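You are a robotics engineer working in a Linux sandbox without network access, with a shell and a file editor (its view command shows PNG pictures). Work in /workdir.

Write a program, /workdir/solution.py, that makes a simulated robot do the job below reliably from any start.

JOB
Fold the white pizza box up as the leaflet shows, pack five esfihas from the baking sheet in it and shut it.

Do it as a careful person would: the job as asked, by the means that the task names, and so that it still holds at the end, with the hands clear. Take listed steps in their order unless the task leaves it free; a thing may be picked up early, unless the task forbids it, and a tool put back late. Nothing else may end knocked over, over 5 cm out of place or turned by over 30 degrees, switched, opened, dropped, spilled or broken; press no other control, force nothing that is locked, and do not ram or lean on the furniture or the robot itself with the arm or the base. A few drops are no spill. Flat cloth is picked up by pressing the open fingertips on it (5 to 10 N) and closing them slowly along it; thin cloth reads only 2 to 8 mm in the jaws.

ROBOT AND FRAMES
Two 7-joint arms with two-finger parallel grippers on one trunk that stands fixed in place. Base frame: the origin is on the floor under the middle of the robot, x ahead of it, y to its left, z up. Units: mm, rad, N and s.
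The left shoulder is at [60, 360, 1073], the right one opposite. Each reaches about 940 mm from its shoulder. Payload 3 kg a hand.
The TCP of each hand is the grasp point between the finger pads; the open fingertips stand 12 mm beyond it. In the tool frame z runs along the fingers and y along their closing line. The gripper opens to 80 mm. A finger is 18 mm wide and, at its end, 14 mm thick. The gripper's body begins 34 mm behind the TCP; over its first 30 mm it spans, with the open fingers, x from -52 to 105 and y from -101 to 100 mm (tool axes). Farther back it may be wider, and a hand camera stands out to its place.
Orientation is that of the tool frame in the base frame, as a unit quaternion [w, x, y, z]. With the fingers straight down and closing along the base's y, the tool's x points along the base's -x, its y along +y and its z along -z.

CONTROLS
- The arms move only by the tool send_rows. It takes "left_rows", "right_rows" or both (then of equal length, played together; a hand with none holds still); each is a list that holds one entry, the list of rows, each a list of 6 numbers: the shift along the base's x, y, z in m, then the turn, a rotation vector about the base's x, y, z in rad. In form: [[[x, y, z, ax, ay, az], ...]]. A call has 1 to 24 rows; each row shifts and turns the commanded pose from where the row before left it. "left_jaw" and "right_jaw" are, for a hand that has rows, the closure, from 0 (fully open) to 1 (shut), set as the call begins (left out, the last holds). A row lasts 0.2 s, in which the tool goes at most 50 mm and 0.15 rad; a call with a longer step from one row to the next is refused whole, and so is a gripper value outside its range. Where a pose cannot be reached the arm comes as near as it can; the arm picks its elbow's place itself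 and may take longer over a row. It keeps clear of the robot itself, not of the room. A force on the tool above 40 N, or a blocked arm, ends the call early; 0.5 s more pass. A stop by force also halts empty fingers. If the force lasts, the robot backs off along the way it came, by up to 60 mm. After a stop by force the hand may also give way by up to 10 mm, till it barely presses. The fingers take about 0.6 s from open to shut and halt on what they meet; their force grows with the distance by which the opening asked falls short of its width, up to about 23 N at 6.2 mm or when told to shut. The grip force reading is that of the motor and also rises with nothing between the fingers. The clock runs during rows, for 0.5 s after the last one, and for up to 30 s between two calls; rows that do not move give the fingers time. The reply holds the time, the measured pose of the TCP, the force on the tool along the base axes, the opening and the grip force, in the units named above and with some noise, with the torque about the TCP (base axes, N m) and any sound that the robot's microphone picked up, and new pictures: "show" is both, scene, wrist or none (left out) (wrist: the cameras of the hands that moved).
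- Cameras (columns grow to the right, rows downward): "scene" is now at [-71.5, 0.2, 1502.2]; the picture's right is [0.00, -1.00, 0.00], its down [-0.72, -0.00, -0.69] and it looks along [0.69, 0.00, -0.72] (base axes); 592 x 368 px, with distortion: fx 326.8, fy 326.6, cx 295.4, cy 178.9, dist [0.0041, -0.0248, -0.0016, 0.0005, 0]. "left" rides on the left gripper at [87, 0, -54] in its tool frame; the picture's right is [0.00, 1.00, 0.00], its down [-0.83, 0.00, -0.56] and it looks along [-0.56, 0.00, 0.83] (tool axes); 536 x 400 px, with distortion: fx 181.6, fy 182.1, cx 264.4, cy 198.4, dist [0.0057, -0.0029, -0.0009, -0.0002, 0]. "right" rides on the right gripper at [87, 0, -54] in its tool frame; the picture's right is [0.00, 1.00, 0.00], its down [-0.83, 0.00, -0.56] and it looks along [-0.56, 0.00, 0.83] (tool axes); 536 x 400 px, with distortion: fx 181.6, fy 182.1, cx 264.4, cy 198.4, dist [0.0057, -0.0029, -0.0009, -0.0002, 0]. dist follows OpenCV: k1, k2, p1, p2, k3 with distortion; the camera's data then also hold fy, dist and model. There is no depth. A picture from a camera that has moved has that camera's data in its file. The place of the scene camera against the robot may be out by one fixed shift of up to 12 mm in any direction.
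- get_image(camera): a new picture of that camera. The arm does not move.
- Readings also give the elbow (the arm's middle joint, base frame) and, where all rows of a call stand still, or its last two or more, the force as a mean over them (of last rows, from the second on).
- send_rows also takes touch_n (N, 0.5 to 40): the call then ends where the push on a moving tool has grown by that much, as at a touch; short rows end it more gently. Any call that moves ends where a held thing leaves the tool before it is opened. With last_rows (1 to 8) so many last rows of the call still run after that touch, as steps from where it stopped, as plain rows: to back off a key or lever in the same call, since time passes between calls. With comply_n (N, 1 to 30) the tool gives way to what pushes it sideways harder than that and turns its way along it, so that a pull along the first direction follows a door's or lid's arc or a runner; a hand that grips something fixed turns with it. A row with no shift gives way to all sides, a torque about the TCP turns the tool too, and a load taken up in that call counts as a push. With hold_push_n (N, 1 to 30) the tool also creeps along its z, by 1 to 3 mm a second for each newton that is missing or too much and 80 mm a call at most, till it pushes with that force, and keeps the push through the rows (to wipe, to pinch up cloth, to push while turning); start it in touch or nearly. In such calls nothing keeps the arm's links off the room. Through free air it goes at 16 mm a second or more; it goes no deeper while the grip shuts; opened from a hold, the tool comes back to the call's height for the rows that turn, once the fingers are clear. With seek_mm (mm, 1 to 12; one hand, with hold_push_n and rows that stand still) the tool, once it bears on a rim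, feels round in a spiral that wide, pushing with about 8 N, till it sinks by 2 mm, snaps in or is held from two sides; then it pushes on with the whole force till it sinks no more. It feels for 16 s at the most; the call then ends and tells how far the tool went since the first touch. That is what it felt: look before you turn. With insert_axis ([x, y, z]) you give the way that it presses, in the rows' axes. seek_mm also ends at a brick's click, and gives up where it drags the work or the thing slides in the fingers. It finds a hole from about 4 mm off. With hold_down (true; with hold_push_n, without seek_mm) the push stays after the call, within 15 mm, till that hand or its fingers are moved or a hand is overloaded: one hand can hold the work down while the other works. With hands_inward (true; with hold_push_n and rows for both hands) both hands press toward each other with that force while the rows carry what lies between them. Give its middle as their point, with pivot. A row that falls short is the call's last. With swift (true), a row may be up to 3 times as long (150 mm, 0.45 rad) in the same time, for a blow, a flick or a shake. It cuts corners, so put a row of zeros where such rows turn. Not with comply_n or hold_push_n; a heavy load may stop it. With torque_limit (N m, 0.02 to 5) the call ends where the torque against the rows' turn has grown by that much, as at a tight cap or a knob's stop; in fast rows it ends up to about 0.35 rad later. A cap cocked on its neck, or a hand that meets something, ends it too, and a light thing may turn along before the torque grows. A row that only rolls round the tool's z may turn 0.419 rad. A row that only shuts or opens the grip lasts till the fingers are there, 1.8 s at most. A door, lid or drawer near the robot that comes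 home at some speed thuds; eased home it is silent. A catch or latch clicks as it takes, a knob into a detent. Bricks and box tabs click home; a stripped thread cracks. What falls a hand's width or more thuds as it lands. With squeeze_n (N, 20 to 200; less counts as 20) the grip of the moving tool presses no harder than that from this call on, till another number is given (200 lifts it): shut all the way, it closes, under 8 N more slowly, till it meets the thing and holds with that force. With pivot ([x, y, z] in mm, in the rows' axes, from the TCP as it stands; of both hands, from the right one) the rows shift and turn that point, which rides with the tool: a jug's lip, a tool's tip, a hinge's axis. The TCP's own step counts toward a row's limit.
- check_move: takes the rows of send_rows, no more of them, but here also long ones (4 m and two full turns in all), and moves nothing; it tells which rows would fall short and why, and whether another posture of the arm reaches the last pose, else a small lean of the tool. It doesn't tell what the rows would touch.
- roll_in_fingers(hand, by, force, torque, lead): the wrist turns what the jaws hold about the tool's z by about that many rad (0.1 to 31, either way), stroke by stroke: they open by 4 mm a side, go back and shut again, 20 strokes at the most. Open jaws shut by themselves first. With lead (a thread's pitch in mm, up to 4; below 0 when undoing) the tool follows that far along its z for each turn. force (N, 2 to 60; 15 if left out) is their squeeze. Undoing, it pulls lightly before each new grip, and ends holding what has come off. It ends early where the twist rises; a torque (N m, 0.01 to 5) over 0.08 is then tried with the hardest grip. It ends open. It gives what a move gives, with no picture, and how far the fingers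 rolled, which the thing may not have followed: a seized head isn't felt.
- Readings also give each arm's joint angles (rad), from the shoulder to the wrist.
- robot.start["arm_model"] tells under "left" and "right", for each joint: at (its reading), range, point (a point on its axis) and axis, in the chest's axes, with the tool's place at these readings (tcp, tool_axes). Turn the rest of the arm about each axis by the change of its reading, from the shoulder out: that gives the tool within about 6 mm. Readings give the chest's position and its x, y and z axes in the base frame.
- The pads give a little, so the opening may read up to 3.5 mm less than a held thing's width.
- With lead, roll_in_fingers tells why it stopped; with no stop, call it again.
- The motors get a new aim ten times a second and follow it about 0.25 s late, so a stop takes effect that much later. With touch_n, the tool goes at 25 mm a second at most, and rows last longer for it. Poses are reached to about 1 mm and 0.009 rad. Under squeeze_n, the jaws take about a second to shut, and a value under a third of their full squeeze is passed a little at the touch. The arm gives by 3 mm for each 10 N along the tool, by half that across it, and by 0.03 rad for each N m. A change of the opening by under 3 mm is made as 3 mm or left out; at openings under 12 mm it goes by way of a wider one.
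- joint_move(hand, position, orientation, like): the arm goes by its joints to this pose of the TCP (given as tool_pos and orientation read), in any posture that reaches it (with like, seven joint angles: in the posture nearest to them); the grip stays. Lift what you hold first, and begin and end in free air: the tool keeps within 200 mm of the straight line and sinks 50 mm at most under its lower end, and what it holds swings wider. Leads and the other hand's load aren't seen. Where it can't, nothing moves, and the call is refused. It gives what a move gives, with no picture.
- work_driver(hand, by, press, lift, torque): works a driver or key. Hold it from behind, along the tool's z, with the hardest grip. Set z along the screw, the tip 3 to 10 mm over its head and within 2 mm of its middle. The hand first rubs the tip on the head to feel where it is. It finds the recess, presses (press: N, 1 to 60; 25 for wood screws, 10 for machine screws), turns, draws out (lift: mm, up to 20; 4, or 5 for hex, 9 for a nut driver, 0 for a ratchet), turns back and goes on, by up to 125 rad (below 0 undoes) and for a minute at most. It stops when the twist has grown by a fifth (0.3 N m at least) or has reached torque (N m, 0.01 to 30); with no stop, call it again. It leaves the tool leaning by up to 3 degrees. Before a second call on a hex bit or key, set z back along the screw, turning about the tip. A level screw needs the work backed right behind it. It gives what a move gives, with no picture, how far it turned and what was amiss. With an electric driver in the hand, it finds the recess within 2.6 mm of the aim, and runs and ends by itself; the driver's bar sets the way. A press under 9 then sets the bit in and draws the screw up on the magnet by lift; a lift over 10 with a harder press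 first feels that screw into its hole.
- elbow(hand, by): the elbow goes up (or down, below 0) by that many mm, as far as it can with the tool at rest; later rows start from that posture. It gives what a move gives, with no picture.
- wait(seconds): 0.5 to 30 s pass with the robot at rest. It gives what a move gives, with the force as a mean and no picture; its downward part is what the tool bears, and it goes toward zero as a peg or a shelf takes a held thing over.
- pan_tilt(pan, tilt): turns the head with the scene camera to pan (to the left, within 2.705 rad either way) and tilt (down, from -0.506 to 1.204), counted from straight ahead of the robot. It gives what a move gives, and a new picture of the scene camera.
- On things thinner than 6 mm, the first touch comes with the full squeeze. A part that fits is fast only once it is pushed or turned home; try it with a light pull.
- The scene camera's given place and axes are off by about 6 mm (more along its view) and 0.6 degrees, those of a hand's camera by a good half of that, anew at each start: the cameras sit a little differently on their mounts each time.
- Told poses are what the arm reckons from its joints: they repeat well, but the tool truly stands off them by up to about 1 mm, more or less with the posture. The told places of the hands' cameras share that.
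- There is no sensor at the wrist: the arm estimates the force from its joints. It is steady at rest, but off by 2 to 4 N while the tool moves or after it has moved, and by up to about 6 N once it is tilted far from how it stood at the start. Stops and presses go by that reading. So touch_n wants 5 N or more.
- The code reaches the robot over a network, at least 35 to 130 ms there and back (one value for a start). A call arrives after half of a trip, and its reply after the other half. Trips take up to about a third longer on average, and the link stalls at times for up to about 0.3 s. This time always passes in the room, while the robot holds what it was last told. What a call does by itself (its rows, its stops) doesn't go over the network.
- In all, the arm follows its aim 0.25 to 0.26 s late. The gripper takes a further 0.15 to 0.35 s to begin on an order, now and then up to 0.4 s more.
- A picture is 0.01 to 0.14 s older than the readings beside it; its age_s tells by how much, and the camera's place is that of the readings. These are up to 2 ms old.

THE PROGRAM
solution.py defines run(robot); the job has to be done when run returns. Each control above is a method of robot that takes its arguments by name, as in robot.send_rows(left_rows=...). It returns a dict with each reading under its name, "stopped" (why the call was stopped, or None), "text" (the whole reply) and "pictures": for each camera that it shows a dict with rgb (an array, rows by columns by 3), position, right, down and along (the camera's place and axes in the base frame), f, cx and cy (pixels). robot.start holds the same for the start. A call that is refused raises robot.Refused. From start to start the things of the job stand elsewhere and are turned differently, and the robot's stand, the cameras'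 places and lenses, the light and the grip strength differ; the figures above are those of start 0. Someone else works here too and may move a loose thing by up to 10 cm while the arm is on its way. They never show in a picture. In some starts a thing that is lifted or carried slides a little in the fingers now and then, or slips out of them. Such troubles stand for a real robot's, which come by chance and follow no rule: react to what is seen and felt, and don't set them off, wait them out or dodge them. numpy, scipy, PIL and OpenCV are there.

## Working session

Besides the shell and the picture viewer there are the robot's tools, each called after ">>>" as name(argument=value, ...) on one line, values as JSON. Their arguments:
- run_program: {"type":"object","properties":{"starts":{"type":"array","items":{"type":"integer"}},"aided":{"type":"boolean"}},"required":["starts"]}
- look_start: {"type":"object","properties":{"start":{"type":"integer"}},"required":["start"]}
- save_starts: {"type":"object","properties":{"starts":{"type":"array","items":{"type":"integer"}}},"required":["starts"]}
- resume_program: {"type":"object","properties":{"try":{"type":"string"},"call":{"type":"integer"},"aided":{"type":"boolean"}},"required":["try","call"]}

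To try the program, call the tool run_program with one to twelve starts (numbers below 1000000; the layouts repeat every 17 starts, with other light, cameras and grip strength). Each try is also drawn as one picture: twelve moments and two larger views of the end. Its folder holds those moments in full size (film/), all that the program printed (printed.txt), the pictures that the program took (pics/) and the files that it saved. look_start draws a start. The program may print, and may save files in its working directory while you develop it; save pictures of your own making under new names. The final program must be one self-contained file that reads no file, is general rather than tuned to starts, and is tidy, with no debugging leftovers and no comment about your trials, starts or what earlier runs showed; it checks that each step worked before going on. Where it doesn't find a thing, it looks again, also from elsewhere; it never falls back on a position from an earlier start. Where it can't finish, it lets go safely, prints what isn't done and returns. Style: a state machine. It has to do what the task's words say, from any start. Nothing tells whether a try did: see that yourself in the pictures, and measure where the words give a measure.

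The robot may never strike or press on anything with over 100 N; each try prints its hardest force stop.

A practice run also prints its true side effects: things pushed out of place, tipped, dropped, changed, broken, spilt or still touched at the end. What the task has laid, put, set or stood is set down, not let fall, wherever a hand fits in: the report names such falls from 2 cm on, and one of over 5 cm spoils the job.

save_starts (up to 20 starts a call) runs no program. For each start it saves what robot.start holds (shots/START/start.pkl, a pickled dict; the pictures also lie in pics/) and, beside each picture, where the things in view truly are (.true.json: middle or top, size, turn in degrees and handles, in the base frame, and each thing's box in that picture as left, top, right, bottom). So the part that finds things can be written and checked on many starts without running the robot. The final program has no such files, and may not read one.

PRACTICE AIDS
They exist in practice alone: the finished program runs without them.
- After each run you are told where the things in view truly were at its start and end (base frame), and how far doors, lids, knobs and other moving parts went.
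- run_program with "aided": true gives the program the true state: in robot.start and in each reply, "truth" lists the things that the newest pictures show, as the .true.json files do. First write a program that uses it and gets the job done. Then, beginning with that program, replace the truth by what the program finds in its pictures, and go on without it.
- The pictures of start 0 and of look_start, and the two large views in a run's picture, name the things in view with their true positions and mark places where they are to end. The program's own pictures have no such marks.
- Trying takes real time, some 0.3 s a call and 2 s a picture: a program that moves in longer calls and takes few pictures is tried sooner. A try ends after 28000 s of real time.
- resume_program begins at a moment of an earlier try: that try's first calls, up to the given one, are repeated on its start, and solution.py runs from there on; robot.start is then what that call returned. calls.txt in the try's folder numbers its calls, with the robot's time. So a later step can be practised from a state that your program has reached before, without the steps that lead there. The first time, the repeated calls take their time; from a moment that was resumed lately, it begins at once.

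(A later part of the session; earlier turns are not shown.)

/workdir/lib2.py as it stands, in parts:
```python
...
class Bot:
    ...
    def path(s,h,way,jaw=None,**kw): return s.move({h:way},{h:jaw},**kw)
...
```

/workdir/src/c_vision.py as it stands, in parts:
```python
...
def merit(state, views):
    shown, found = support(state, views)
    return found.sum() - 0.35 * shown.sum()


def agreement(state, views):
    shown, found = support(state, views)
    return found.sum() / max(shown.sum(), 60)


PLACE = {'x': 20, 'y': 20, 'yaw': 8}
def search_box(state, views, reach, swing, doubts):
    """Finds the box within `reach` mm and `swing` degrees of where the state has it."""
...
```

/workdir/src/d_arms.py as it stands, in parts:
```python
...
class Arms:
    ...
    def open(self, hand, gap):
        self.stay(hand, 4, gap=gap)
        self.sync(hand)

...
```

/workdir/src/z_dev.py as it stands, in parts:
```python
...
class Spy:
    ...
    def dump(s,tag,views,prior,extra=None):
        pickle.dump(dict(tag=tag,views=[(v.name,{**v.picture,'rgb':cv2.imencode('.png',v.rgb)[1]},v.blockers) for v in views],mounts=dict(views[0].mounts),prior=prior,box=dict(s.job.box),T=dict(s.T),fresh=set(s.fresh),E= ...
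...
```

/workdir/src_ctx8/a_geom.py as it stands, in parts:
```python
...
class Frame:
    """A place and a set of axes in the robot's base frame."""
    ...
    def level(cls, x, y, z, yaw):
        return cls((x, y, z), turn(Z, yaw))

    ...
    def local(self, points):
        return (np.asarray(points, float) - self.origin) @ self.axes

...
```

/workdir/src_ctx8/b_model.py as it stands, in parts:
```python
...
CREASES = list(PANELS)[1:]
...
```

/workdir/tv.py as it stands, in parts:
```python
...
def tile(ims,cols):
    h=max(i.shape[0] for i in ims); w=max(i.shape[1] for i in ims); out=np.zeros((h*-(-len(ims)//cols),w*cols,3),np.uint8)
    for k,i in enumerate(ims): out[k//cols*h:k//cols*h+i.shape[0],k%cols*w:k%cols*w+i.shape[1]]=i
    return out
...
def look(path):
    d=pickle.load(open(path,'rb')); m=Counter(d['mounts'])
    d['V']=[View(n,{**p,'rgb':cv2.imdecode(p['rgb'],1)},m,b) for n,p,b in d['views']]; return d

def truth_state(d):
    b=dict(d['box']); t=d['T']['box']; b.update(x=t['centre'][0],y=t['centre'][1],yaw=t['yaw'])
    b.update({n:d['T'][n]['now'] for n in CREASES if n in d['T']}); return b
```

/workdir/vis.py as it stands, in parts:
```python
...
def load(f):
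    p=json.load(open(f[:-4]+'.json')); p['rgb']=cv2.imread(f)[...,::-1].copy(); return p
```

```bash
cd /workdir; grep -B7 -A14 "^SETBACK pack" runs/075_start102/log.txt | cut -c1-200 | grep -v "^STATE"; echo; grep -B3 -A8 "^SETBACK pack" runs/075_start110/log.txt | cut -c1-200| grep -v "^STATE"; grep -hE "^PICK" runs/075_*/log.txt | cut -c1-120; for s in 102 109 110 115; do grep INBOX runs/075_start$s/log.txt | tail -1; grep -B1 INBOX runs/075_start$s/log.txt | grep LOOK | cut -c1-50 | tail -3; done
```

```text
  308 look_at_sheet:1631 R[  80 -304  208] F[ 0 -1 -1] g80.0/0 |   
  310 pick_esfiha:1583 R[ 125 -323   82] F[1 0 1] g80.0/0 |   
  312 pick_esfiha:1590 R[ 128 -325   51] F[ 1  0 -1] g61.0/0 |   
  313 pick_esfiha:1591 R[ 128 -325    6] F[0 0 1] g61.0/0 |   
  314 pick_esfiha:1593 R[ 128 -325    6] F[ 0 -1  0] g50.1/4 |   
PICK [ 691.2 -174.9  743.8] 170 rough err [-2.  1.] err [ 1.2  0.1 -0.2] squeeze 3.7
  315 carry_esfiha:1609 R[ 119 -292   33] F[ 1 -1  0] g49.0/0 |  stopped in row 5 (right hand): the held thing left the tool; the commanded pose is now the measured one 
SETBACK pack stopped in row 5 (right hand): the held thing left the tool; the commanded pose is now the measured one JL [-0.   0.  -0.1  2.1  0.2  1.1 -1.3] JR [ 0.4  0.7 -0.1  1.8  0.1  0.7  0.1]
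  316 let_go:1030 L[ 30 249 300] F[0 0 0] g80.0/0 |   
  317 let_go:1031 L[ 30 261 365] F[ 0 -1  1] g80.0/0 |   
  318 back_off:1039 R[ 126 -326    5] F[-1  0  0] g49.0/0 |  stopped in row 7 (right hand): the force on the tool passed its limit at 40 N (the readings are from after the 
  319 let_go:1030 R[ 127 -326    5] F[-2  0  0] g57.0/0 |   
  320 let_go:1031 R[ 126 -326   70] F[1 1 1] g57.0/0 |   
  321 regroup:1087 L[-24 261 299] F[ 1 -1  0] g80.0/0 R[ -16 -164  219] F[1 0 0] g80.0/0 |   
LOOK 323 err [-0.4 -0.9  0.1 -0.2] agr 0.70 n2 9s FBE 80/87? FL 48/56 
  324 hover:957 R[ -9 -30 151] F[0 0 0] g80.0/0 |   
LOOK 326 err [0.7 0.4 0.1 0.2] agr 0.62 n2 4s FBE 79/87? FL 47/56 
INBOX [-44.   44.9] [42.1 44.7] [-1.8  0.3] true [43. 46. 12.] [-45.  47.  12.] [-1.  3. 12.]
  327 look_at_sheet:1631 R[  76 -299  208] F[-1  1  0] g80.0/0 |   
  329 pick_esfiha:1583 R[ 118 -328   81] F[1 0 1] g80.0/0 |   

  311 pick_esfiha:1593 R[ -19 -277    7] F[2 0 0] g50.7/5 |   
PICK [ 547.4 -128.   743.6] 210 rough err [ 3.9 -3. ] err [-0.6 -2.  -0.4] squeeze 5.4
  312 carry_esfiha:1609 R[-45  46  51] F[ 1 -1 -2] g48.6/0 |  stopped in row 17 (right hand): the held thing left the tool; the commanded pose is now the measured one 
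SETBACK pack stopped in row 17 (right hand): the held thing left the tool; the commanded pose is now the measured one JL [-0.2  0.   0.   2.1  0.2  1.1 -1.3] JR [ 0.9  0.9 -0.1  1.4  0.1  0.8  0.1]
  313 let_go:1030 L[ 32 249 300] F[-1  1  1] g80.1/0 |   
  314 let_go:1031 L[ 32 260 365] F[0 1 1] g80.1/0 |   
  315 back_off:1039 R[ -20 -279    7] F[ 2 -1  0] g48.6/0 |   
  316 let_go:1030 R[ -20 -279    7] F[ 2 -1  0] g56.7/0 |   
  317 let_go:1031 R[ -20 -279   71] F[ 2 -1 -2] g56.7/0 |   
  318 regroup:1087 L[-20 261 299] F[-1 -1  2] g80.1/0 R[ -19 -164  219] F[ 1  1 -4] g79.5/0 |   
LOOK 320 err [ 0.3 -2.  -0.1  0.5] agr 0.70 n2 7s FL 50/56 
PICK [661.9 -84.8 743.8] 170 rough err [-1. -3.] err [-0.1 -0.8 -0.2] squeeze 6.3
PICK [ 748.7 -116.6  743.8] 190 rough err [-1.  0.] err [-0.3  0.4 -0.2] squeeze 5.7
PICK [ 601.2 -145.4  743.8] 170 rough err [-0. -2.] err [ 0.2 -0.4 -0.2] squeeze 5.2
PICK [ 691.2 -174.9  743.8] 170 rough err [-2.  1.] err [ 1.2  0.1 -0.2] squeeze 3.7
PICK [ 690.4 -178.5  743.8] 180 rough err [-5.  1.] err [ 0.4 -0.5 -0.2] squeeze 6.0
PICK [ 633.  -232.4  743.8] 170 rough err [2. 1.] err [ 1.  -0.4 -0.2] squeeze 7.2
PICK [670.9 -11.1 744. ] 210 rough err [-2.9  0. ] err [-1.1  0.9 -0. ] squeeze 7.7
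PICK [751.1 -58.5 744. ] 190 rough err [-0.9 -1. ] err [ 0.1  0.5 -0. ] squeeze 7.7
PICK [662.3 -92.3 744. ] 210 rough err [-2.9  0. ] err [-0.7  0.7 -0. ] squeeze 27.6
PICK [ 742.  -143.9  744. ] 190 rough err [-0.9  1. ] err [ 0.   1.1 -0. ] squeeze 4.4
PICK [ 653.3 -174.4  744. ] 220 rough err [0.1 4. ] err [-0.7  0.6 -0. ] squeeze 7.3
PICK [609.4 -57.8 743.6] 250 rough err [-4.1  0. ] err [-0.6 -0.8 -0.4] squeeze 4.1
PICK [ 547.4 -128.   743.6] 210 rough err [ 3.9 -3. ] err [-0.6 -2.  -0.4] squeeze 5.4
PICK [525.8 159.9 742.3] 225.4616518685404 rough err [ 0.3 -1.5] err [ 0.8 -0.1 -0.7] squeeze 5.2
PICK [ 642.3 -132.2  743.6] 210 rough err [-0.1 -1. ] err [ 0.3 -1.2 -0.4] squeeze 4.8
PICK [ 582.1 -206.2  743.6] 210 rough err [-1.1  1. ] err [-0.9 -1.2 -0.4] squeeze 4.3
PICK [ 676.4 -206.5  743.6] 170 rough err [-1.1  1. ] err [ 0.4 -1.5 -0.4] squeeze 3.8
PICK [588.3 -79.4 744.2] 240 rough err [-0.  1.] err [-0.7 -0.4  0.2] squeeze 5.0
PICK [ 675.4 -109.1  744.2] 190 rough err [-3. -2.] err [-0.6 -0.1  0.2] squeeze 27.2
PICK [ 595.2 -160.9  744.2] 210 rough err [ 2. -2.] err [-0.8 -0.9  0.2] squeeze 5.7
PICK [ 684.  -194.4  744.2] 180 rough err [-2.  3.] err [0.  0.6 0.2] squeeze 3.4
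PICK [ 603.2 -243.4  744.2] 230 rough err [-0.  5.] err [-0.8 -1.4  0.2] squeeze 5.3
INBOX [41.7 44.6] [-43.8  44.5] [-43.5 -38.4] [ 41.8 -40.4] [-1.9 -0.3] true [43. 47. 12.] [-45.  47.  12.] [-1.  3. 12.] [ 45. -41.  12.] [-45. -41.  12.]
LOOK 326 err [0.7 0.4 0.1 0.2] agr 0.62 n2 4s FBE 
LOOK 340 err [0.8 0.5 0.1 0.2] agr 0.60 n2 5s FBE 
LOOK 354 err [0.8 0.3 0.1 0.2] agr 0.60 n2 4s FBE 
INBOX [44.3 45.7] [-42.5  42.9] [ 41.8 -40.7] [-41.1 -37.6] [-2.3 -1.9] true [45. 45. 12.] [-44.  44.  12.] [ 0.  1. 12.] [ 44. -43.  12.] [-43. -42.  12.]
LOOK 318 err [-0.6  1.3  0.3 -0.2] agr 0.53 n2 4s 
LOOK 332 err [-0.5  1.7  0.3 -0.2] agr 0.53 n2 5s 
LOOK 346 err [-0.3  1.4  0.3 -0.2] agr 0.53 n2 6s 
INBOX [45.1 46.8] [-44.3  44.2] [-44.1 -38.4] [ 41.5 -39.8] [-0.9 -0. ] true [44. 48. 12.] [-45.  47.  12.] [-0.  3. 12.] [ 43. -41.  12.] [-46. -40.  12.]
LOOK 349 err [-0.2 -1.1 -0.1  0.5] agr 0.58 n2 4s 
LOOK 363 err [ 1.3 -1.3 -0.1  0.6] agr 0.58 n2 5s 
LOOK 377 err [ 1.5 -1.6 -0.1  0.6] agr 0.60 n2 6s 
INBOX [43.4 46.2] [ 41.9 -40.5] [-42.8  42.8] [-40.5 -38.2] [-2.   1.8] true [45. 47. 12.] [-44.  46.  12.] [ 0.  4. 12.] [ 45. -42.  12.] [-41. -41.  12.]
LOOK 262 err [0.1 1.1 0.5 0.5] agr 0.52 n2 5s NW 1
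LOOK 276 err [0.3 0.5 0.5 0.4] agr 0.51 n2 4s NW 1
LOOK 290 err [-0.1  0.5  0.5  0.4] agr 0.50 n2 5s 
```

```bash
cd /workdir; sed -n '1,/STATE near_side/p' runs/075_start103/log.txt | grep -vE "overhang:1155|calibrate:|view_table" | cut -c1-150 | sed -n '8,75p' | grep -E "tidy|STATE tidy|LOOK|SETB" | head -32; cat tmp/top.py; python3 - <<'EOF'
import sys; sys.path.insert(0,'/workdir/tmp'); sys.path.insert(0,'/workdir')
from tv import *
for f in sorted(glob.glob('runs/075_start103/look_*.pkl'))[:16]:
    d=pickle.load(open(f,'rb')); t=d['T'].get('checked towel'); print(f[-7:-4],t and t['centre'],'checked towel' in d['fresh'],end='; ')
EOF
ls runs/075_start103/pics | head -50 | tr '\n' ' '
```

```text
SETBACK overhang the right hand fell short of its aim JL [-0.4  0.4  0.1  2.5  1.   0.7 -1.2] JR [ 0.3  1.   0.6  2.  -0.1 -0.1  0.7]
LOOK 41 err [-3.2  2.3 -1.7  0. ] agr 0.66 n3 9s 
LOOK 44 err [-2.2  4.  -1.7  0.3] agr 0.57 n2 4s 
LOOK 58 err [-4.9 -0.1 -1.5 -0.2] agr 0.67 n2 3s 
LOOK 62 err [ 6.3 -1.5 -1.5 -0.4] agr 0.51 n2 3s 
LOOK 65 err [ 0.4 -4.8 -1.5 -0.2] agr 0.53 n2 3s 
STATE tidy_towel at call 66 t=226 table 740.2 edge [409.1   0. ] sheet [ 581.6 -145.5   44.2] clock 34:57
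  71 tidy_towel:1170 L[192 160 146] F[-1 -1  1] g69.9/0 |   
  72 tidy_towel:1170 L[198 164  94] F[1 0 0] g69.9/0 |   
  73 tidy_towel:1171 L[197 164  13] F[ 1 -2  1] g69.9/0 |   
  74 tidy_towel:1172 L[197 163  14] F[ 2 -3  3] g4.4/10 |   
  75 tidy_towel:1173 L[388  60  18] F[0 0 2] g3.8/9 | box 633 201 743 y-24 t1  
  76 tidy_towel:1174 L[388  60  18] F[0 0 1] g70.1/0 |   
  77 tidy_towel:1175 L[367  61 117] F[ 1  0 -1] g70.1/0 |   
  83 tidy_towel:1170 L[356  46 146] F[ 2 -3  2] g69.9/0 |   
  84 tidy_towel:1170 L[370  44  94] F[ 0 -1  1] g69.9/0 |   
  85 tidy_towel:1171 L[370  45  14] F[ 0 -1  1] g69.9/0 |   
  86 tidy_towel:1172 L[370  45  14] F[1 0 4] g5.1/29 | box 633 197 743 y-25 t1  
  87 tidy_towel:1173 L[388  60  18] F[-1  0  2] g5.1/29 | box 646 198 743 y-25 t1  
  88 tidy_towel:1174 L[388  60  18] F[-1 -1  2] g69.5/0 |   
  89 tidy_towel:1175 L[368  60 118] F[ 2 -1  1] g69.5/0 |   
LOOK 98 err [-11.9 -25.9  -1.5   0.2] agr 0.45 n3 3s 
LOOK 101 err [ 2.   2.5 -1.5  0. ] agr 0.67 n2 4s 
LOOK 112 err [ 0.5  0.6 -1.3  0. ] agr 0.66 n2 3s 
LOOK 115 err [ 1.4  1.6 -1.3  0.5] agr 0.78 n2 3s 
LOOK 125 err [ 1.1  0.4 -1.3  0.5] agr 0.70 n2 3s 
import sys; sys.path.insert(0,'/workdir')
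from tv import *
def top(v,x0,x1,y0,y1,z=742,k=1.2):
    xs=np.arange(x1,x0,-1/k); ys=np.arange(y1,y0,-1/k)
    P=np.stack([*np.meshgrid(xs,ys,indexing='ij'),np.full((len(xs),len(ys)),z)],-1)
    px=v.project(P.reshape(-1,3)); px=px[0] if isinstance(px,tuple) else px
    px=px.reshape(len(xs),len(ys),2).astype(np.float32)
    return cv2.remap(v.rgb[...,::-1].copy(),px[...,0],px[...,1],cv2.INTER_CUBIC)
if __name__=='__main__':
    ims=[]
    for s in (1,3,8,4):
        fs=sorted(glob.glob(f'runs/070_start{s}/look_*.pkl'))
        sel=[fs[0],fs[1],fs[min(len(fs)-1,{1:6,3:7,8:7,4:3}[s])]]
        for f in sel:
            d=look(f); v=[v for v in d['V'] if v.name=='left'][0]
            im=top(v,600,950,170,560); cv2.putText(im,f[5:],(4,14),0,.45,(0,255,255)); ims.append(im)
    cv2.imwrite('tmp/m.png',tile(ims,3))
007 None False; 041 None False; 044 None False; 058 None False; 062 None False; 065 None False; 066 None False; 098 [888.0, 264.0, 756.0] False; 101 [888.0, 264.0, 756.0] False; 112 [888.0, 264.0, 756.0] False; 115 [888.0, 264.0, 756.0] False; 125 [888.0, 264.0, 756.0] False; 128 [888.0, 264.0, 756.0] False; 136 [672.0, 390.0, 759.0] True; 147 [606.0, 432.0, 752.0] False; 157 [593.0, 430.0, 753.0] False; 000_left.json 000_left.png 000_right.json 000_right.png 000_scene.json 000_scene.png 002_scene.json 002_scene.png 003_left.json 003_left.png 004_right.json 004_right.png 007_left.json 007_left.png 008_right.json 008_right.png 060_left.json 060_left.png 061_right.json 061_right.png 062_scene.json 062_scene.png 065_left.json 065_left.png 066_right.json 066_right.png 082_left.json 082_left.png 083_right.json 083_right.png 086_left.json 086_left.png 087_right.json 087_right.png 090_left.json 090_left.png 091_right.json 091_right.png 092_scene.json 092_scene.png 095_scene.json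 095_scene.png 096_left.json 096_left.png 097_right.json 097_right.png 109_scene.json 109_scene.png 110_left.json 110_left.png 
```

```bash
cd /workdir; ls runs/075_start103/pics | grep "left.png" | head -24 | tr '\n' ' '; python3 - <<'EOF'
import cv2,glob,numpy as np,sys
sys.path.insert(0,'/workdir')
from tv import tile
fs=sorted(glob.glob('runs/075_start103/pics/*_scene.png'))[1:10]
ims=[]
for f in fs:
    im=cv2.imread(f)[20:300,60:400]; im=cv2.resize(im,None,fx=1.5,fy=1.5,interpolation=cv2.INTER_CUBIC); cv2.putText(im,f[-13:],(4,14),0,.5,(0,255,255)); ims.append(im)
cv2.imwrite('tmp/m.png',tile(ims[:8],4))
EOF
```

```text
000_left.png 003_left.png 007_left.png 060_left.png 065_left.png 082_left.png 086_left.png 090_left.png 096_left.png 110_left.png 123_left.png 126_left.png 130_left.png 142_left.png 146_left.png 156_left.png 160_left.png 170_left.png 182_left.png 193_left.png 199_left.png 208_left.png 214_left.png 292_left.png 
```

View /workdir/tmp/m.png

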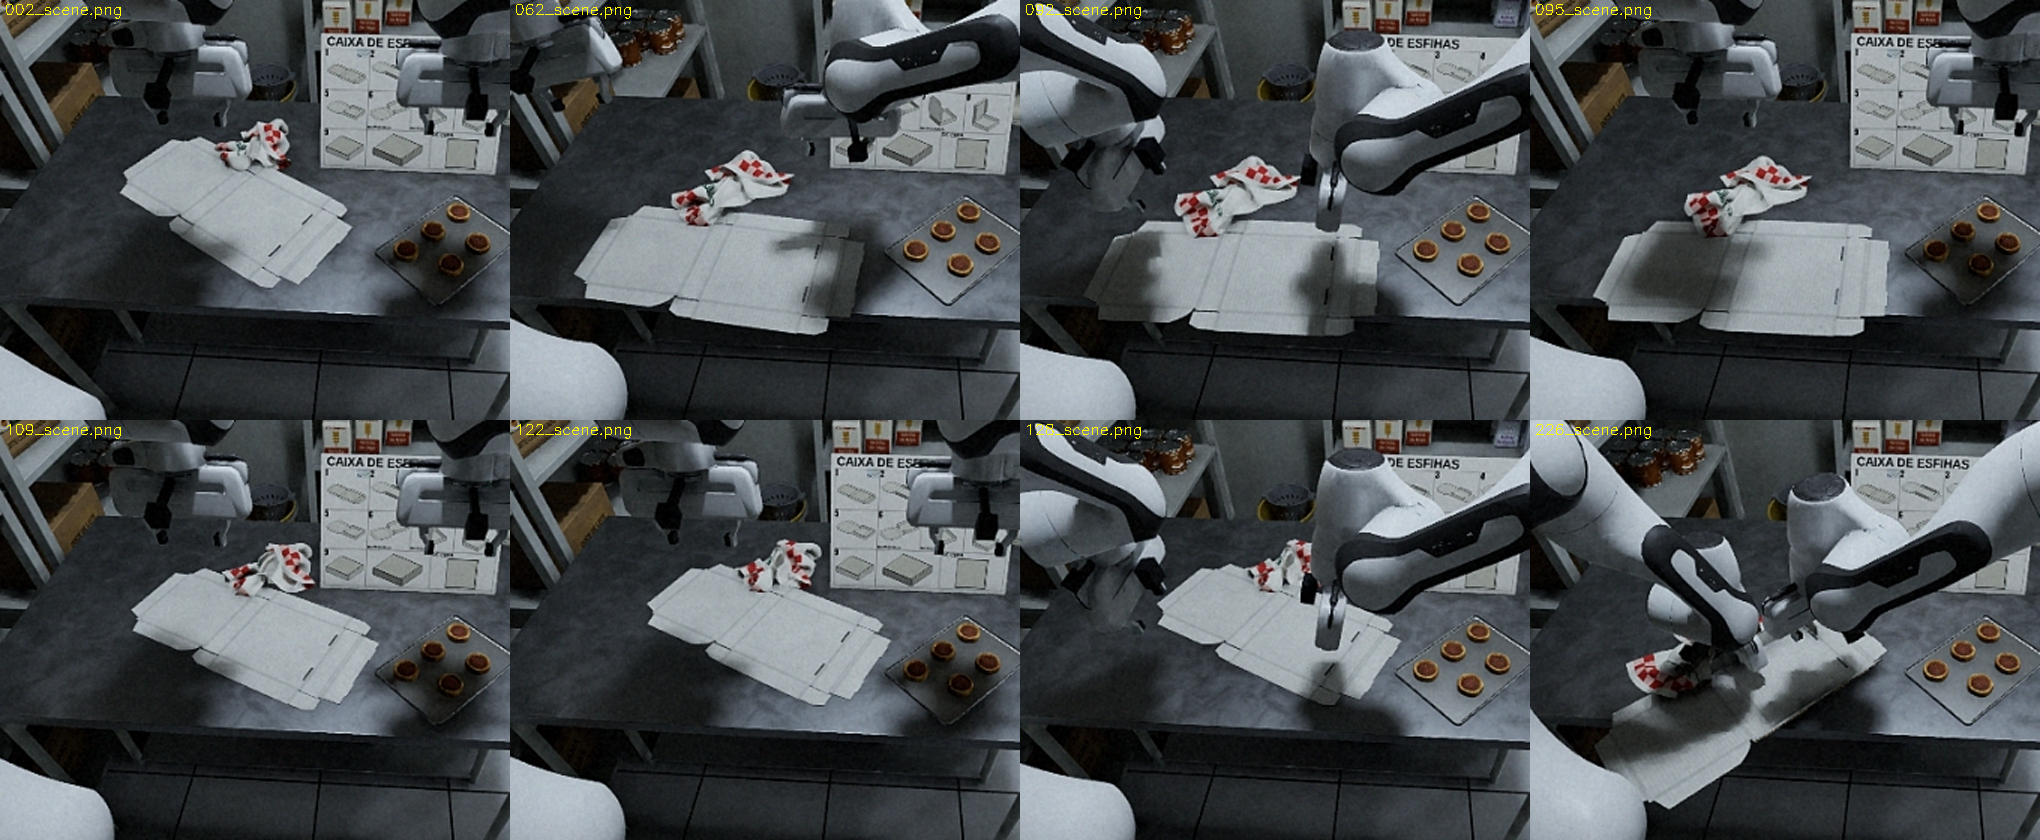

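```bash
cd /workdir
cat > t6.py <<'EOF'
# merit curves of scanned creases
from tv import *
from multiprocessing import Pool
def one(f):
    d=look(f)
    if d['tag']=='cal' or not d['tag'] or 'box' not in d['T']: return
    V=[v for v in d['V'] if v.name!='scene']; T=truth_state(d); pr=dict(d['prior']); locked=d['extra'].get('locked',[])
    for n in('near wing','far wing'):
        if pr[n]>3 and n not in d['tag']: pr[n]=92 if T[n]>80 else 57
    doubts={**{n:6 for n in CREASES if pr[n]>3 and n not in locked},**d['extra'].get('doubts',PLACE)}
    b=search_box(pr,V,16,5,doubts); A=np.arange(0,125,4); out=dict(f=f,T=T,pr=pr,b=b,fresh=d['fresh'],agr=agreement(b,V),c={})
    for n in d['tag']: out['c'][n]=(merit(b,V),np.array([merit({**b,n:a},V) for a in A]))
    return out
if __name__=='__main__':
    R=[r for r in Pool(2).map(one,sys.argv[2:],1) if r]; pickle.dump(R,open(sys.argv[1],'wb'))
EOF
time OMP_NUM_THREADS=1 python3 t6.py tmp/c0.pkl $(ls runs/075_start{102,105,106,107,109,110,115}/look_*.pkl)
cat > t7.py <<'EOF'
from tv import *
R=pickle.load(open(sys.argv[1],'rb')); A=np.arange(0,125,4); by={}
for r in R:
    for n,(m0,m) in r['c'].items():
        t=r['T'][n]
        if n=='back wall' and t>85: t=31
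        near=np.abs(A-t)<=10; far=(np.abs(A-t)>14)&(A<=100)
        by.setdefault(n,[]).append('%s:%.0f>%.0f(%+.0f%s)'%(r['f'][15:17]+'/'+r['f'][-7:-4],t,r['b'][n],max(m[near].max(),m0 if abs(r['b'][n]-t)<=10 else -99)-m[far].max(),'' if m[near].max()>m[far].max() else '@%d'%A[far][m[far].argmax()]))
for n,v in by.items(): print(n,*v)
E=np.array([[*Frame.level(r['T']['x'],r['T']['y'],0,r['T']['yaw']).local((r['b']['x'],r['b']['y'],0))[:2],r['b']['yaw']-r['T']['yaw'],r['agr']] for r in R if 'box' in r['fresh']]); L=np.array([r['pr']['inner wall']>90 for r in R if 'box' in r['fresh']])
print(E[~L].mean(0),E[~L].std(0),E[L].mean(0),E[L].std(0))
EOF
python3 t7.py tmp/c0.pkl
```

```text
near side 02/061:51>51(+51) 02/099:52>83(+20) 02/116:76>77(+37) 05/089:52>52(+44) 05/108:50>49(+47) 06/079:53>76(+38) 06/096:77>79(+27) 07/060:53>52(+49) 07/087:53>54(+23) 07/104:75>76(+16) 07/112:75>72(+31) 07/120:75>76(+37) 07/130:75>68(+29) 07/138:75>76(+33) 09/067:52>82(+41) 09/085:79>79(+35) 10/086:51>50(+63) 10/124:53>55(+26) 10/141:76>77(+34) 15/067:53>82(+33) 15/084:75>76(+35)
far side 02/061:35>0(+36) 02/079:59>58(+42) 02/089:54>53(+32) 05/089:34>0(+39) 05/108:35>35(+33) 05/115:35>35(+43) 05/125:40>40(+40) 06/059:59>58(+31) 06/069:54>53(+30) 07/060:53>0(+20) 07/067:53>52(+25) 07/077:49>49(+45) 07/112:53>88(+38) 07/130:53>81(+27) 09/047:58>58(+31) 09/057:53>53(+47) 09/119:59>92(+4) 09/146:59>88(+3) 10/086:34>0(+36) 10/104:59>59(+47) 10/114:53>53(+29) 15/047:58>57(+32) 15/057:53>53(+36)
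far front ear 02/089:90>91(+11) 05/125:83>83(+7) 06/069:85>87(+5) 07/077:85>85(+10) 09/057:86>87(+9) 10/114:86>87(+9) 15/057:86>86(+8)
far back ear 02/089:87>91(+4) 05/125:82>87(+3) 06/069:85>90(+6) 07/077:84>88(+4) 09/057:86>89(+4) 10/114:87>92(+5) 15/057:85>88(+1)
near front ear 02/116:87>89(+8) 06/096:87>88(+3) 07/104:55>85(+5) 07/112:55>58(+2) 07/130:55>55(+3) 09/085:84>87(+2) 10/141:88>91(+5) 15/084:79>79(+7)
near back ear 02/116:86>84(+1) 06/096:86>87(+1) 07/104:86>87(+3) 07/112:86>84(+7) 07/130:86>83(+3) 09/085:86>85(+2) 10/141:88>85(+4) 15/084:86>87(-0@4)
front wall 02/128:34>34(+25) 02/150:89>89(+23) 06/108:32>33(+22) 06/130:89>89(+36) 09/097:36>36(+29) 09/119:52>36(-7@92) 09/146:52>47(+73) 09/174:89>89(+31) 10/153:33>34(+25) 10/175:89>89(+37) 15/096:39>38(+16) 15/118:89>89(+31)
back wall 02/162:-0>0(+47) 02/174:31>34(+64) 02/180:32>33(+70) 02/194:30>28(+71) 02/208:26>23(+57) 02/216:26>29(+64) 02/229:26>0(-78@0) 02/242:26>0(-75@0) 02/254:31>30(+77) 06/142:-0>0(+53) 06/154:31>34(+52@8) 06/160:31>33(+71) 06/174:32>29(+70) 06/188:28>24(+46) 06/196:28>28(+62) 06/206:28>30(+78@60) 06/215:28>32(+48) 06/225:28>27(+65) 06/234:28>27(+43) 06/244:28>26(+97) 06/253:28>23(+34) 09/186:-0>0(+57) 09/198:31>33(+55) 09/204:31>33(+65) 09/218:30>28(+74) 09/232:26>23(+39) 09/240:26>27(+51) 09/253:26>0(-79@0) 09/265:31>32(+47) 09/366:75>37(+13) 10/187:-0>0(+45) 10/199:31>34(+58) 10/205:31>32(+70) 10/219:30>27(+67) 10/233:26>22(+51) 10/241:26>26(+37) 10/254:26>0(-57@0) 10/267:26>0(-70@0) 10/279:31>30(+72) 15/130:-0>0(+58) 15/142:31>34(+54) 15/148:32>33(+61) 15/162:31>29(+68) 15/176:26>24(+55) 15/184:26>29(+62) 15/197:-1>0(+49) 15/209:31>29(+45)
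lid 02/162:-0>0(+45) 02/174:9>9(+55) 02/180:9>7(+68) 02/194:9>11(+70) 02/208:8>12(+63) 02/216:9>12(+61) 02/254:9>11(+69) 02/372:92>89(+101) 06/142:-0>0(+61) 06/154:9>9(+57) 06/160:9>8(+72) 06/174:9>11(+79) 06/188:9>14(+54) 06/196:9>14(+64) 06/206:9>12(+92) 06/215:9>8(+46) 06/225:9>12(+77) 06/234:9>12(+42) 06/244:9>15(+95) 06/253:9>18(+30) 09/186:-0>0(+55) 09/198:9>9(+59) 09/204:9>8(+66) 09/218:9>10(+77) 09/232:8>11(+46) 09/240:9>14(+43) 09/265:9>9(+47) 09/366:40>8(-6@56) 09/384:89>87(+118) 10/187:-0>0(+46) 10/199:10>9(+60) 10/205:10>9(+71) 10/219:10>13(+69) 10/233:9>14(+61) 10/241:10>15(+33) 10/279:10>12(+70) 10/395:92>86(+102) 15/130:-0>0(+59) 15/142:9>9(+65) 15/148:9>8(+61) 15/162:9>12(+77) 15/176:9>11(+57) 15/184:9>12(+56) 15/209:9>11(+44) 15/308:89>87(+123)
far wing 02/208:56>58(+10) 02/229:92>89(+11) 06/188:56>56(+5) 06/206:56>50(+8) 06/225:56>48(+8) 06/244:56>49(+7) 09/232:56>60(+10) 09/253:91>87(+13) 10/233:56>58(+7) 10/254:91>88(+11) 15/176:57>57(+11) 15/197:91>91(+15)
near wing 02/208:56>56(+10) 02/242:92>85(+24) 06/188:56>55(+6) 06/206:56>108(+3) 06/225:56>44(+4) 06/244:56>49(+9) 09/232:56>57(-5@40) 10/233:56>55(+8) 10/267:93>86(+17) 15/176:56>56(+2)
flap 02/216:56>67(-2@72) 06/196:56>65(+19) 09/240:56>68(-13@88) 09/366:58>54(-3@4) 10/241:56>68(-26@88) 15/184:56>67(-12@72)
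wall top 09/119:55>0(-17@96) 09/146:56>60(+24)
inner wall 09/119:25>0(-1@4) 09/146:28>33(+28)
[0.9 0.6 0.2 0.7] [1.  0.8 0.3 0.1] [0.3 3.  0.  0.6] [1.4 1.9 0.5 0.1]
real	3m22.717s
user	5m59.406s
sys	0m7.079s
```

```bash
cd /workdir; ls; wc -l src/*.py; cat build.sh; cat src/d_arms.py
```

```text
__pycache__
build.sh
dry.py
e.py
ed.py
ik.py
lib.py
lib2.py
mk.sh
mont.py
ov.py
pics
runs
shots
solution.py
src
src_ctx6
src_ctx8
start0
steps.py
steps2.py
steps2_064.py
t1.py
t2.py
t3.py
t4.py
t5.py
t6.py
t7.py
tmp
tv.py
vis.py
xp.sh
   91 src/a_geom.py
  147 src/b_model.py
  373 src/c_vision.py
  165 src/d_arms.py
  922 src/e_job.py
  101 src/z_dev.py
 1799 total
#!/bin/bash
# ./build.sh final | ./build.sh dev [STOP|-] [state.pkl]
cd /workdir; cat src/[a-e]_*.py > solution.py
if [ "$1" = dev ]; then cat src/z_dev.py >> solution.py
python3 - "$2" "$3" >> solution.py <<'P'
import sys
print('STOP=%r'%sys.argv[1]); print('RESUME=%r'%(open(sys.argv[2],'rb').read() if sys.argv[2] else None))
P
fi; python3 -c "import ast;ast.parse(open('/workdir/solution.py').read())" && wc -l solution.py

# ---------------------------------------------------------------------------------------------
# The arms

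FINGER, FULL_GAP = 13.3, 80
SHOULDER = {LEFT: vec(60, 360, 1073), RIGHT: vec(60, -360, 1073)}
SIGN = {RIGHT: -1, LEFT: 1}
MID_HEADING = {LEFT: 126, RIGHT: 248}


class Setback(Exception):
    """A step did not go as planned."""


class Shortfall(Setback):
    """An arm could not get to its aim."""


class Arms:
    """Moves the hands through poses of their TCPs, and takes pictures."""

    def __init__(self, robot):
        self.robot, self.readings, self.mounts = robot, dict(robot.start), Counter()
        self.aim = {hand: self.pose(hand) for hand in SHOULDER}
        self.clicks = 0

    def pose(self, hand):
        w, x, y, z = self.readings[hand + '_orientation']
        return Frame(self.readings[hand + '_tool_pos'], Rotation.from_quat([x, y, z, w]).as_matrix())

    def fingertips(self, hand):
        return self.pose(hand).world((0, 0, 12))

    def force(self, hand):
        return vec(*self.readings[hand + '_ft_force'])

    def gap(self, hand):
        return self.readings[hand + '_finger_gap']

    def squeeze(self, hand):
        return self.readings[hand + '_gripper_force']

    def sync(self, *hands):
        """Takes the measured pose for the commanded one; true only of a hand in free air."""
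        for hand in hands:
            self.aim[hand] = self.pose(hand)

    def send(self, rows, gaps, options):
        """One call of send_rows. Tells whether it ran to its end."""
        arguments = {hand + '_rows': [rows[hand]] for hand in rows}
        arguments.update({hand + '_jaw': 1 - gap / FULL_GAP
                          for hand, gap in gaps.items() if gap is not None})
        try:
            reply = self.robot.send_rows(**arguments, **options)
        except self.robot.Refused as refusal:
            raise Setback(f'a move was refused: {refusal}')
        self.readings.update(reply)
        self.clicks += sum(line.count('click') for line in reply['text'].split('\n')
                           if line.startswith('heard'))
        if reply['stopped']:
            self.sync(*rows)
            if 'blocked' in reply['stopped']:
                raise Shortfall(reply['stopped'])
            if 'touch_n' not in options and any(np.any(steps) for steps in rows.values()):
                raise Setback(reply['stopped'])
        return not reply['stopped']

    def move(self, ways, gaps=None, step=45, twist=8, **options):
        """Leads each hand through its poses, by at most `step` mm and `twist` degrees a row."""
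        rows = {hand: [] for hand in ways}
        for poses in zip(*ways.values()):
            legs = {hand: (pose.origin - self.aim[hand].origin,
                           rotation_vector(pose.axes @ self.aim[hand].axes.T))
                    for hand, pose in zip(ways, poses)}
            count = max(1, *[int(np.ceil(max(np.linalg.norm(shift) / step,
                                             np.degrees(np.linalg.norm(swing)) / twist)))
                             for shift, swing in legs.values()])
            for hand, (shift, swing) in legs.items():
                rows[hand] += [(np.r_[shift / 1000, swing] / count).tolist()] * count
            self.aim.update(zip(ways, poses))
        for first in range(0, len(next(iter(rows.values()))), 24):
            if not self.send({hand: rows[hand][first:first + 24] for hand in rows}, gaps or {}, options):
                return False
        for hand in ways:
            pose, aim = self.pose(hand), self.aim[hand]
            if (np.linalg.norm(pose.origin - aim.origin) > 15
                    or np.linalg.norm(rotation_vector(pose.axes @ aim.axes.T)) > 0.12):
                self.sync(*ways)
                raise Shortfall(f'the {hand} hand fell short of its aim')
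        return True

    def go(self, hand, *poses, gap=None, **options):
        return self.move({hand: poses}, {hand: gap}, **options)

    def shift(self, hand, shift, **options):
        return self.go(hand, self.aim[hand].shifted(shift), **options)

    def withdraw(self, hand, distance):
        self.shift(hand, -distance * self.aim[hand].axes[:, 2])
        self.sync(hand)

    def stay(self, hand, rows, gap=None, **options):
        self.send({hand: [[0] * 6] * rows}, {hand: gap}, options)

    def shut(self, hand):
        self.stay(hand, 5, gap=0)

    def open(self, hand, gap):
        self.stay(hand, 4, gap=gap)
        self.sync(hand)

    def way_to(self, hand, pose, height):
        """Poses that lead there at that height or more, the wrist turning the way that it can."""
        start, end = (frame.shifted(Z * max(height - frame.origin[2], 0))
                      for frame in (self.aim[hand], pose))
        headings = []
        for frame in (start, end):
            matrix = frame.axes @ hand_down(MID_HEADING[hand]).T
            headings.append(np.degrees(np.arctan2(matrix[1, 0] - matrix[0, 1],
                                                  matrix[0, 0] + matrix[1, 1])))
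        middle = start.towards(end, 0.5)
        if abs(headings[1] - headings[0]) > 120:
            middle.axes = hand_down(MID_HEADING[hand] + np.mean(headings))
        return [start, middle, end, pose]

    def unwind(self, hand, pose, height):
        """Brings an arm whose wrist has flipped over back to its plain posture, above that pose."""
        start, _, end, _ = self.way_to(hand, pose, height)
        self.go(hand, start)
        x, y, z, w = Rotation.from_matrix(end.axes).as_quat()
        reach = end.origin - SHOULDER[hand]
        plain = [-SIGN[hand] * np.arctan2(reach[1], reach[0]), 0.5, 0, 1.7, 0, 0.8, -0.8]
        with suppress(self.robot.Refused):
            self.readings.update(self.robot.joint_move(
                hand=hand, position=end.origin.tolist(), orientation=[w, x, y, z], like=plain))
        self.sync(hand)

    def travel(self, goals, height, gaps=None):
        """Takes hands to their goals through free air."""
        self.sync(*goals)
        for hand, pose in goals.items():
            if abs(self.readings[hand + '_joint angles'][4]) > 1.7:
                self.unwind(hand, pose, height + 50)
        self.move({hand: self.way_to(hand, pose, height) for hand, pose in goals.items()}, gaps)
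        self.sync(*goals)

    def blockers(self, camera):
        """Balls (middle, radius) that fill the parts of the robot which may hide things."""
        rods = []
        for hand in SHOULDER:
            at, half = self.pose(hand).world, self.gap(hand) / 2
            rods += [(at((0, side * (half + 7), 3)), at((0, side * (half + 14), -34)), 15)
                     for side in (1, -1)]
            rods.append((at((0, -80, -66)), at((0, 80, -66)), 46))
            if hand != camera:
                wrist, elbow = at((0, 0, -215)), vec(*self.readings[hand + '_elbow'])
                rods += [(at((0, 0, -100)), wrist, 60), (at((40, 0, -70)), at((90, 0, -60)), 28),
                         (wrist, elbow, 85), (elbow, SHOULDER[hand], 85)]
        return [(ball, radius) for start, end, radius in rods
                for ball in np.linspace(start, end, int(1.5 * np.linalg.norm(end - start) / radius) + 2)]

    def views(self, *cameras):
        return [View(camera, self.robot.get_image(camera=camera)['pictures'][camera], self.mounts,
                     self.blockers(camera)) for camera in cameras]
```

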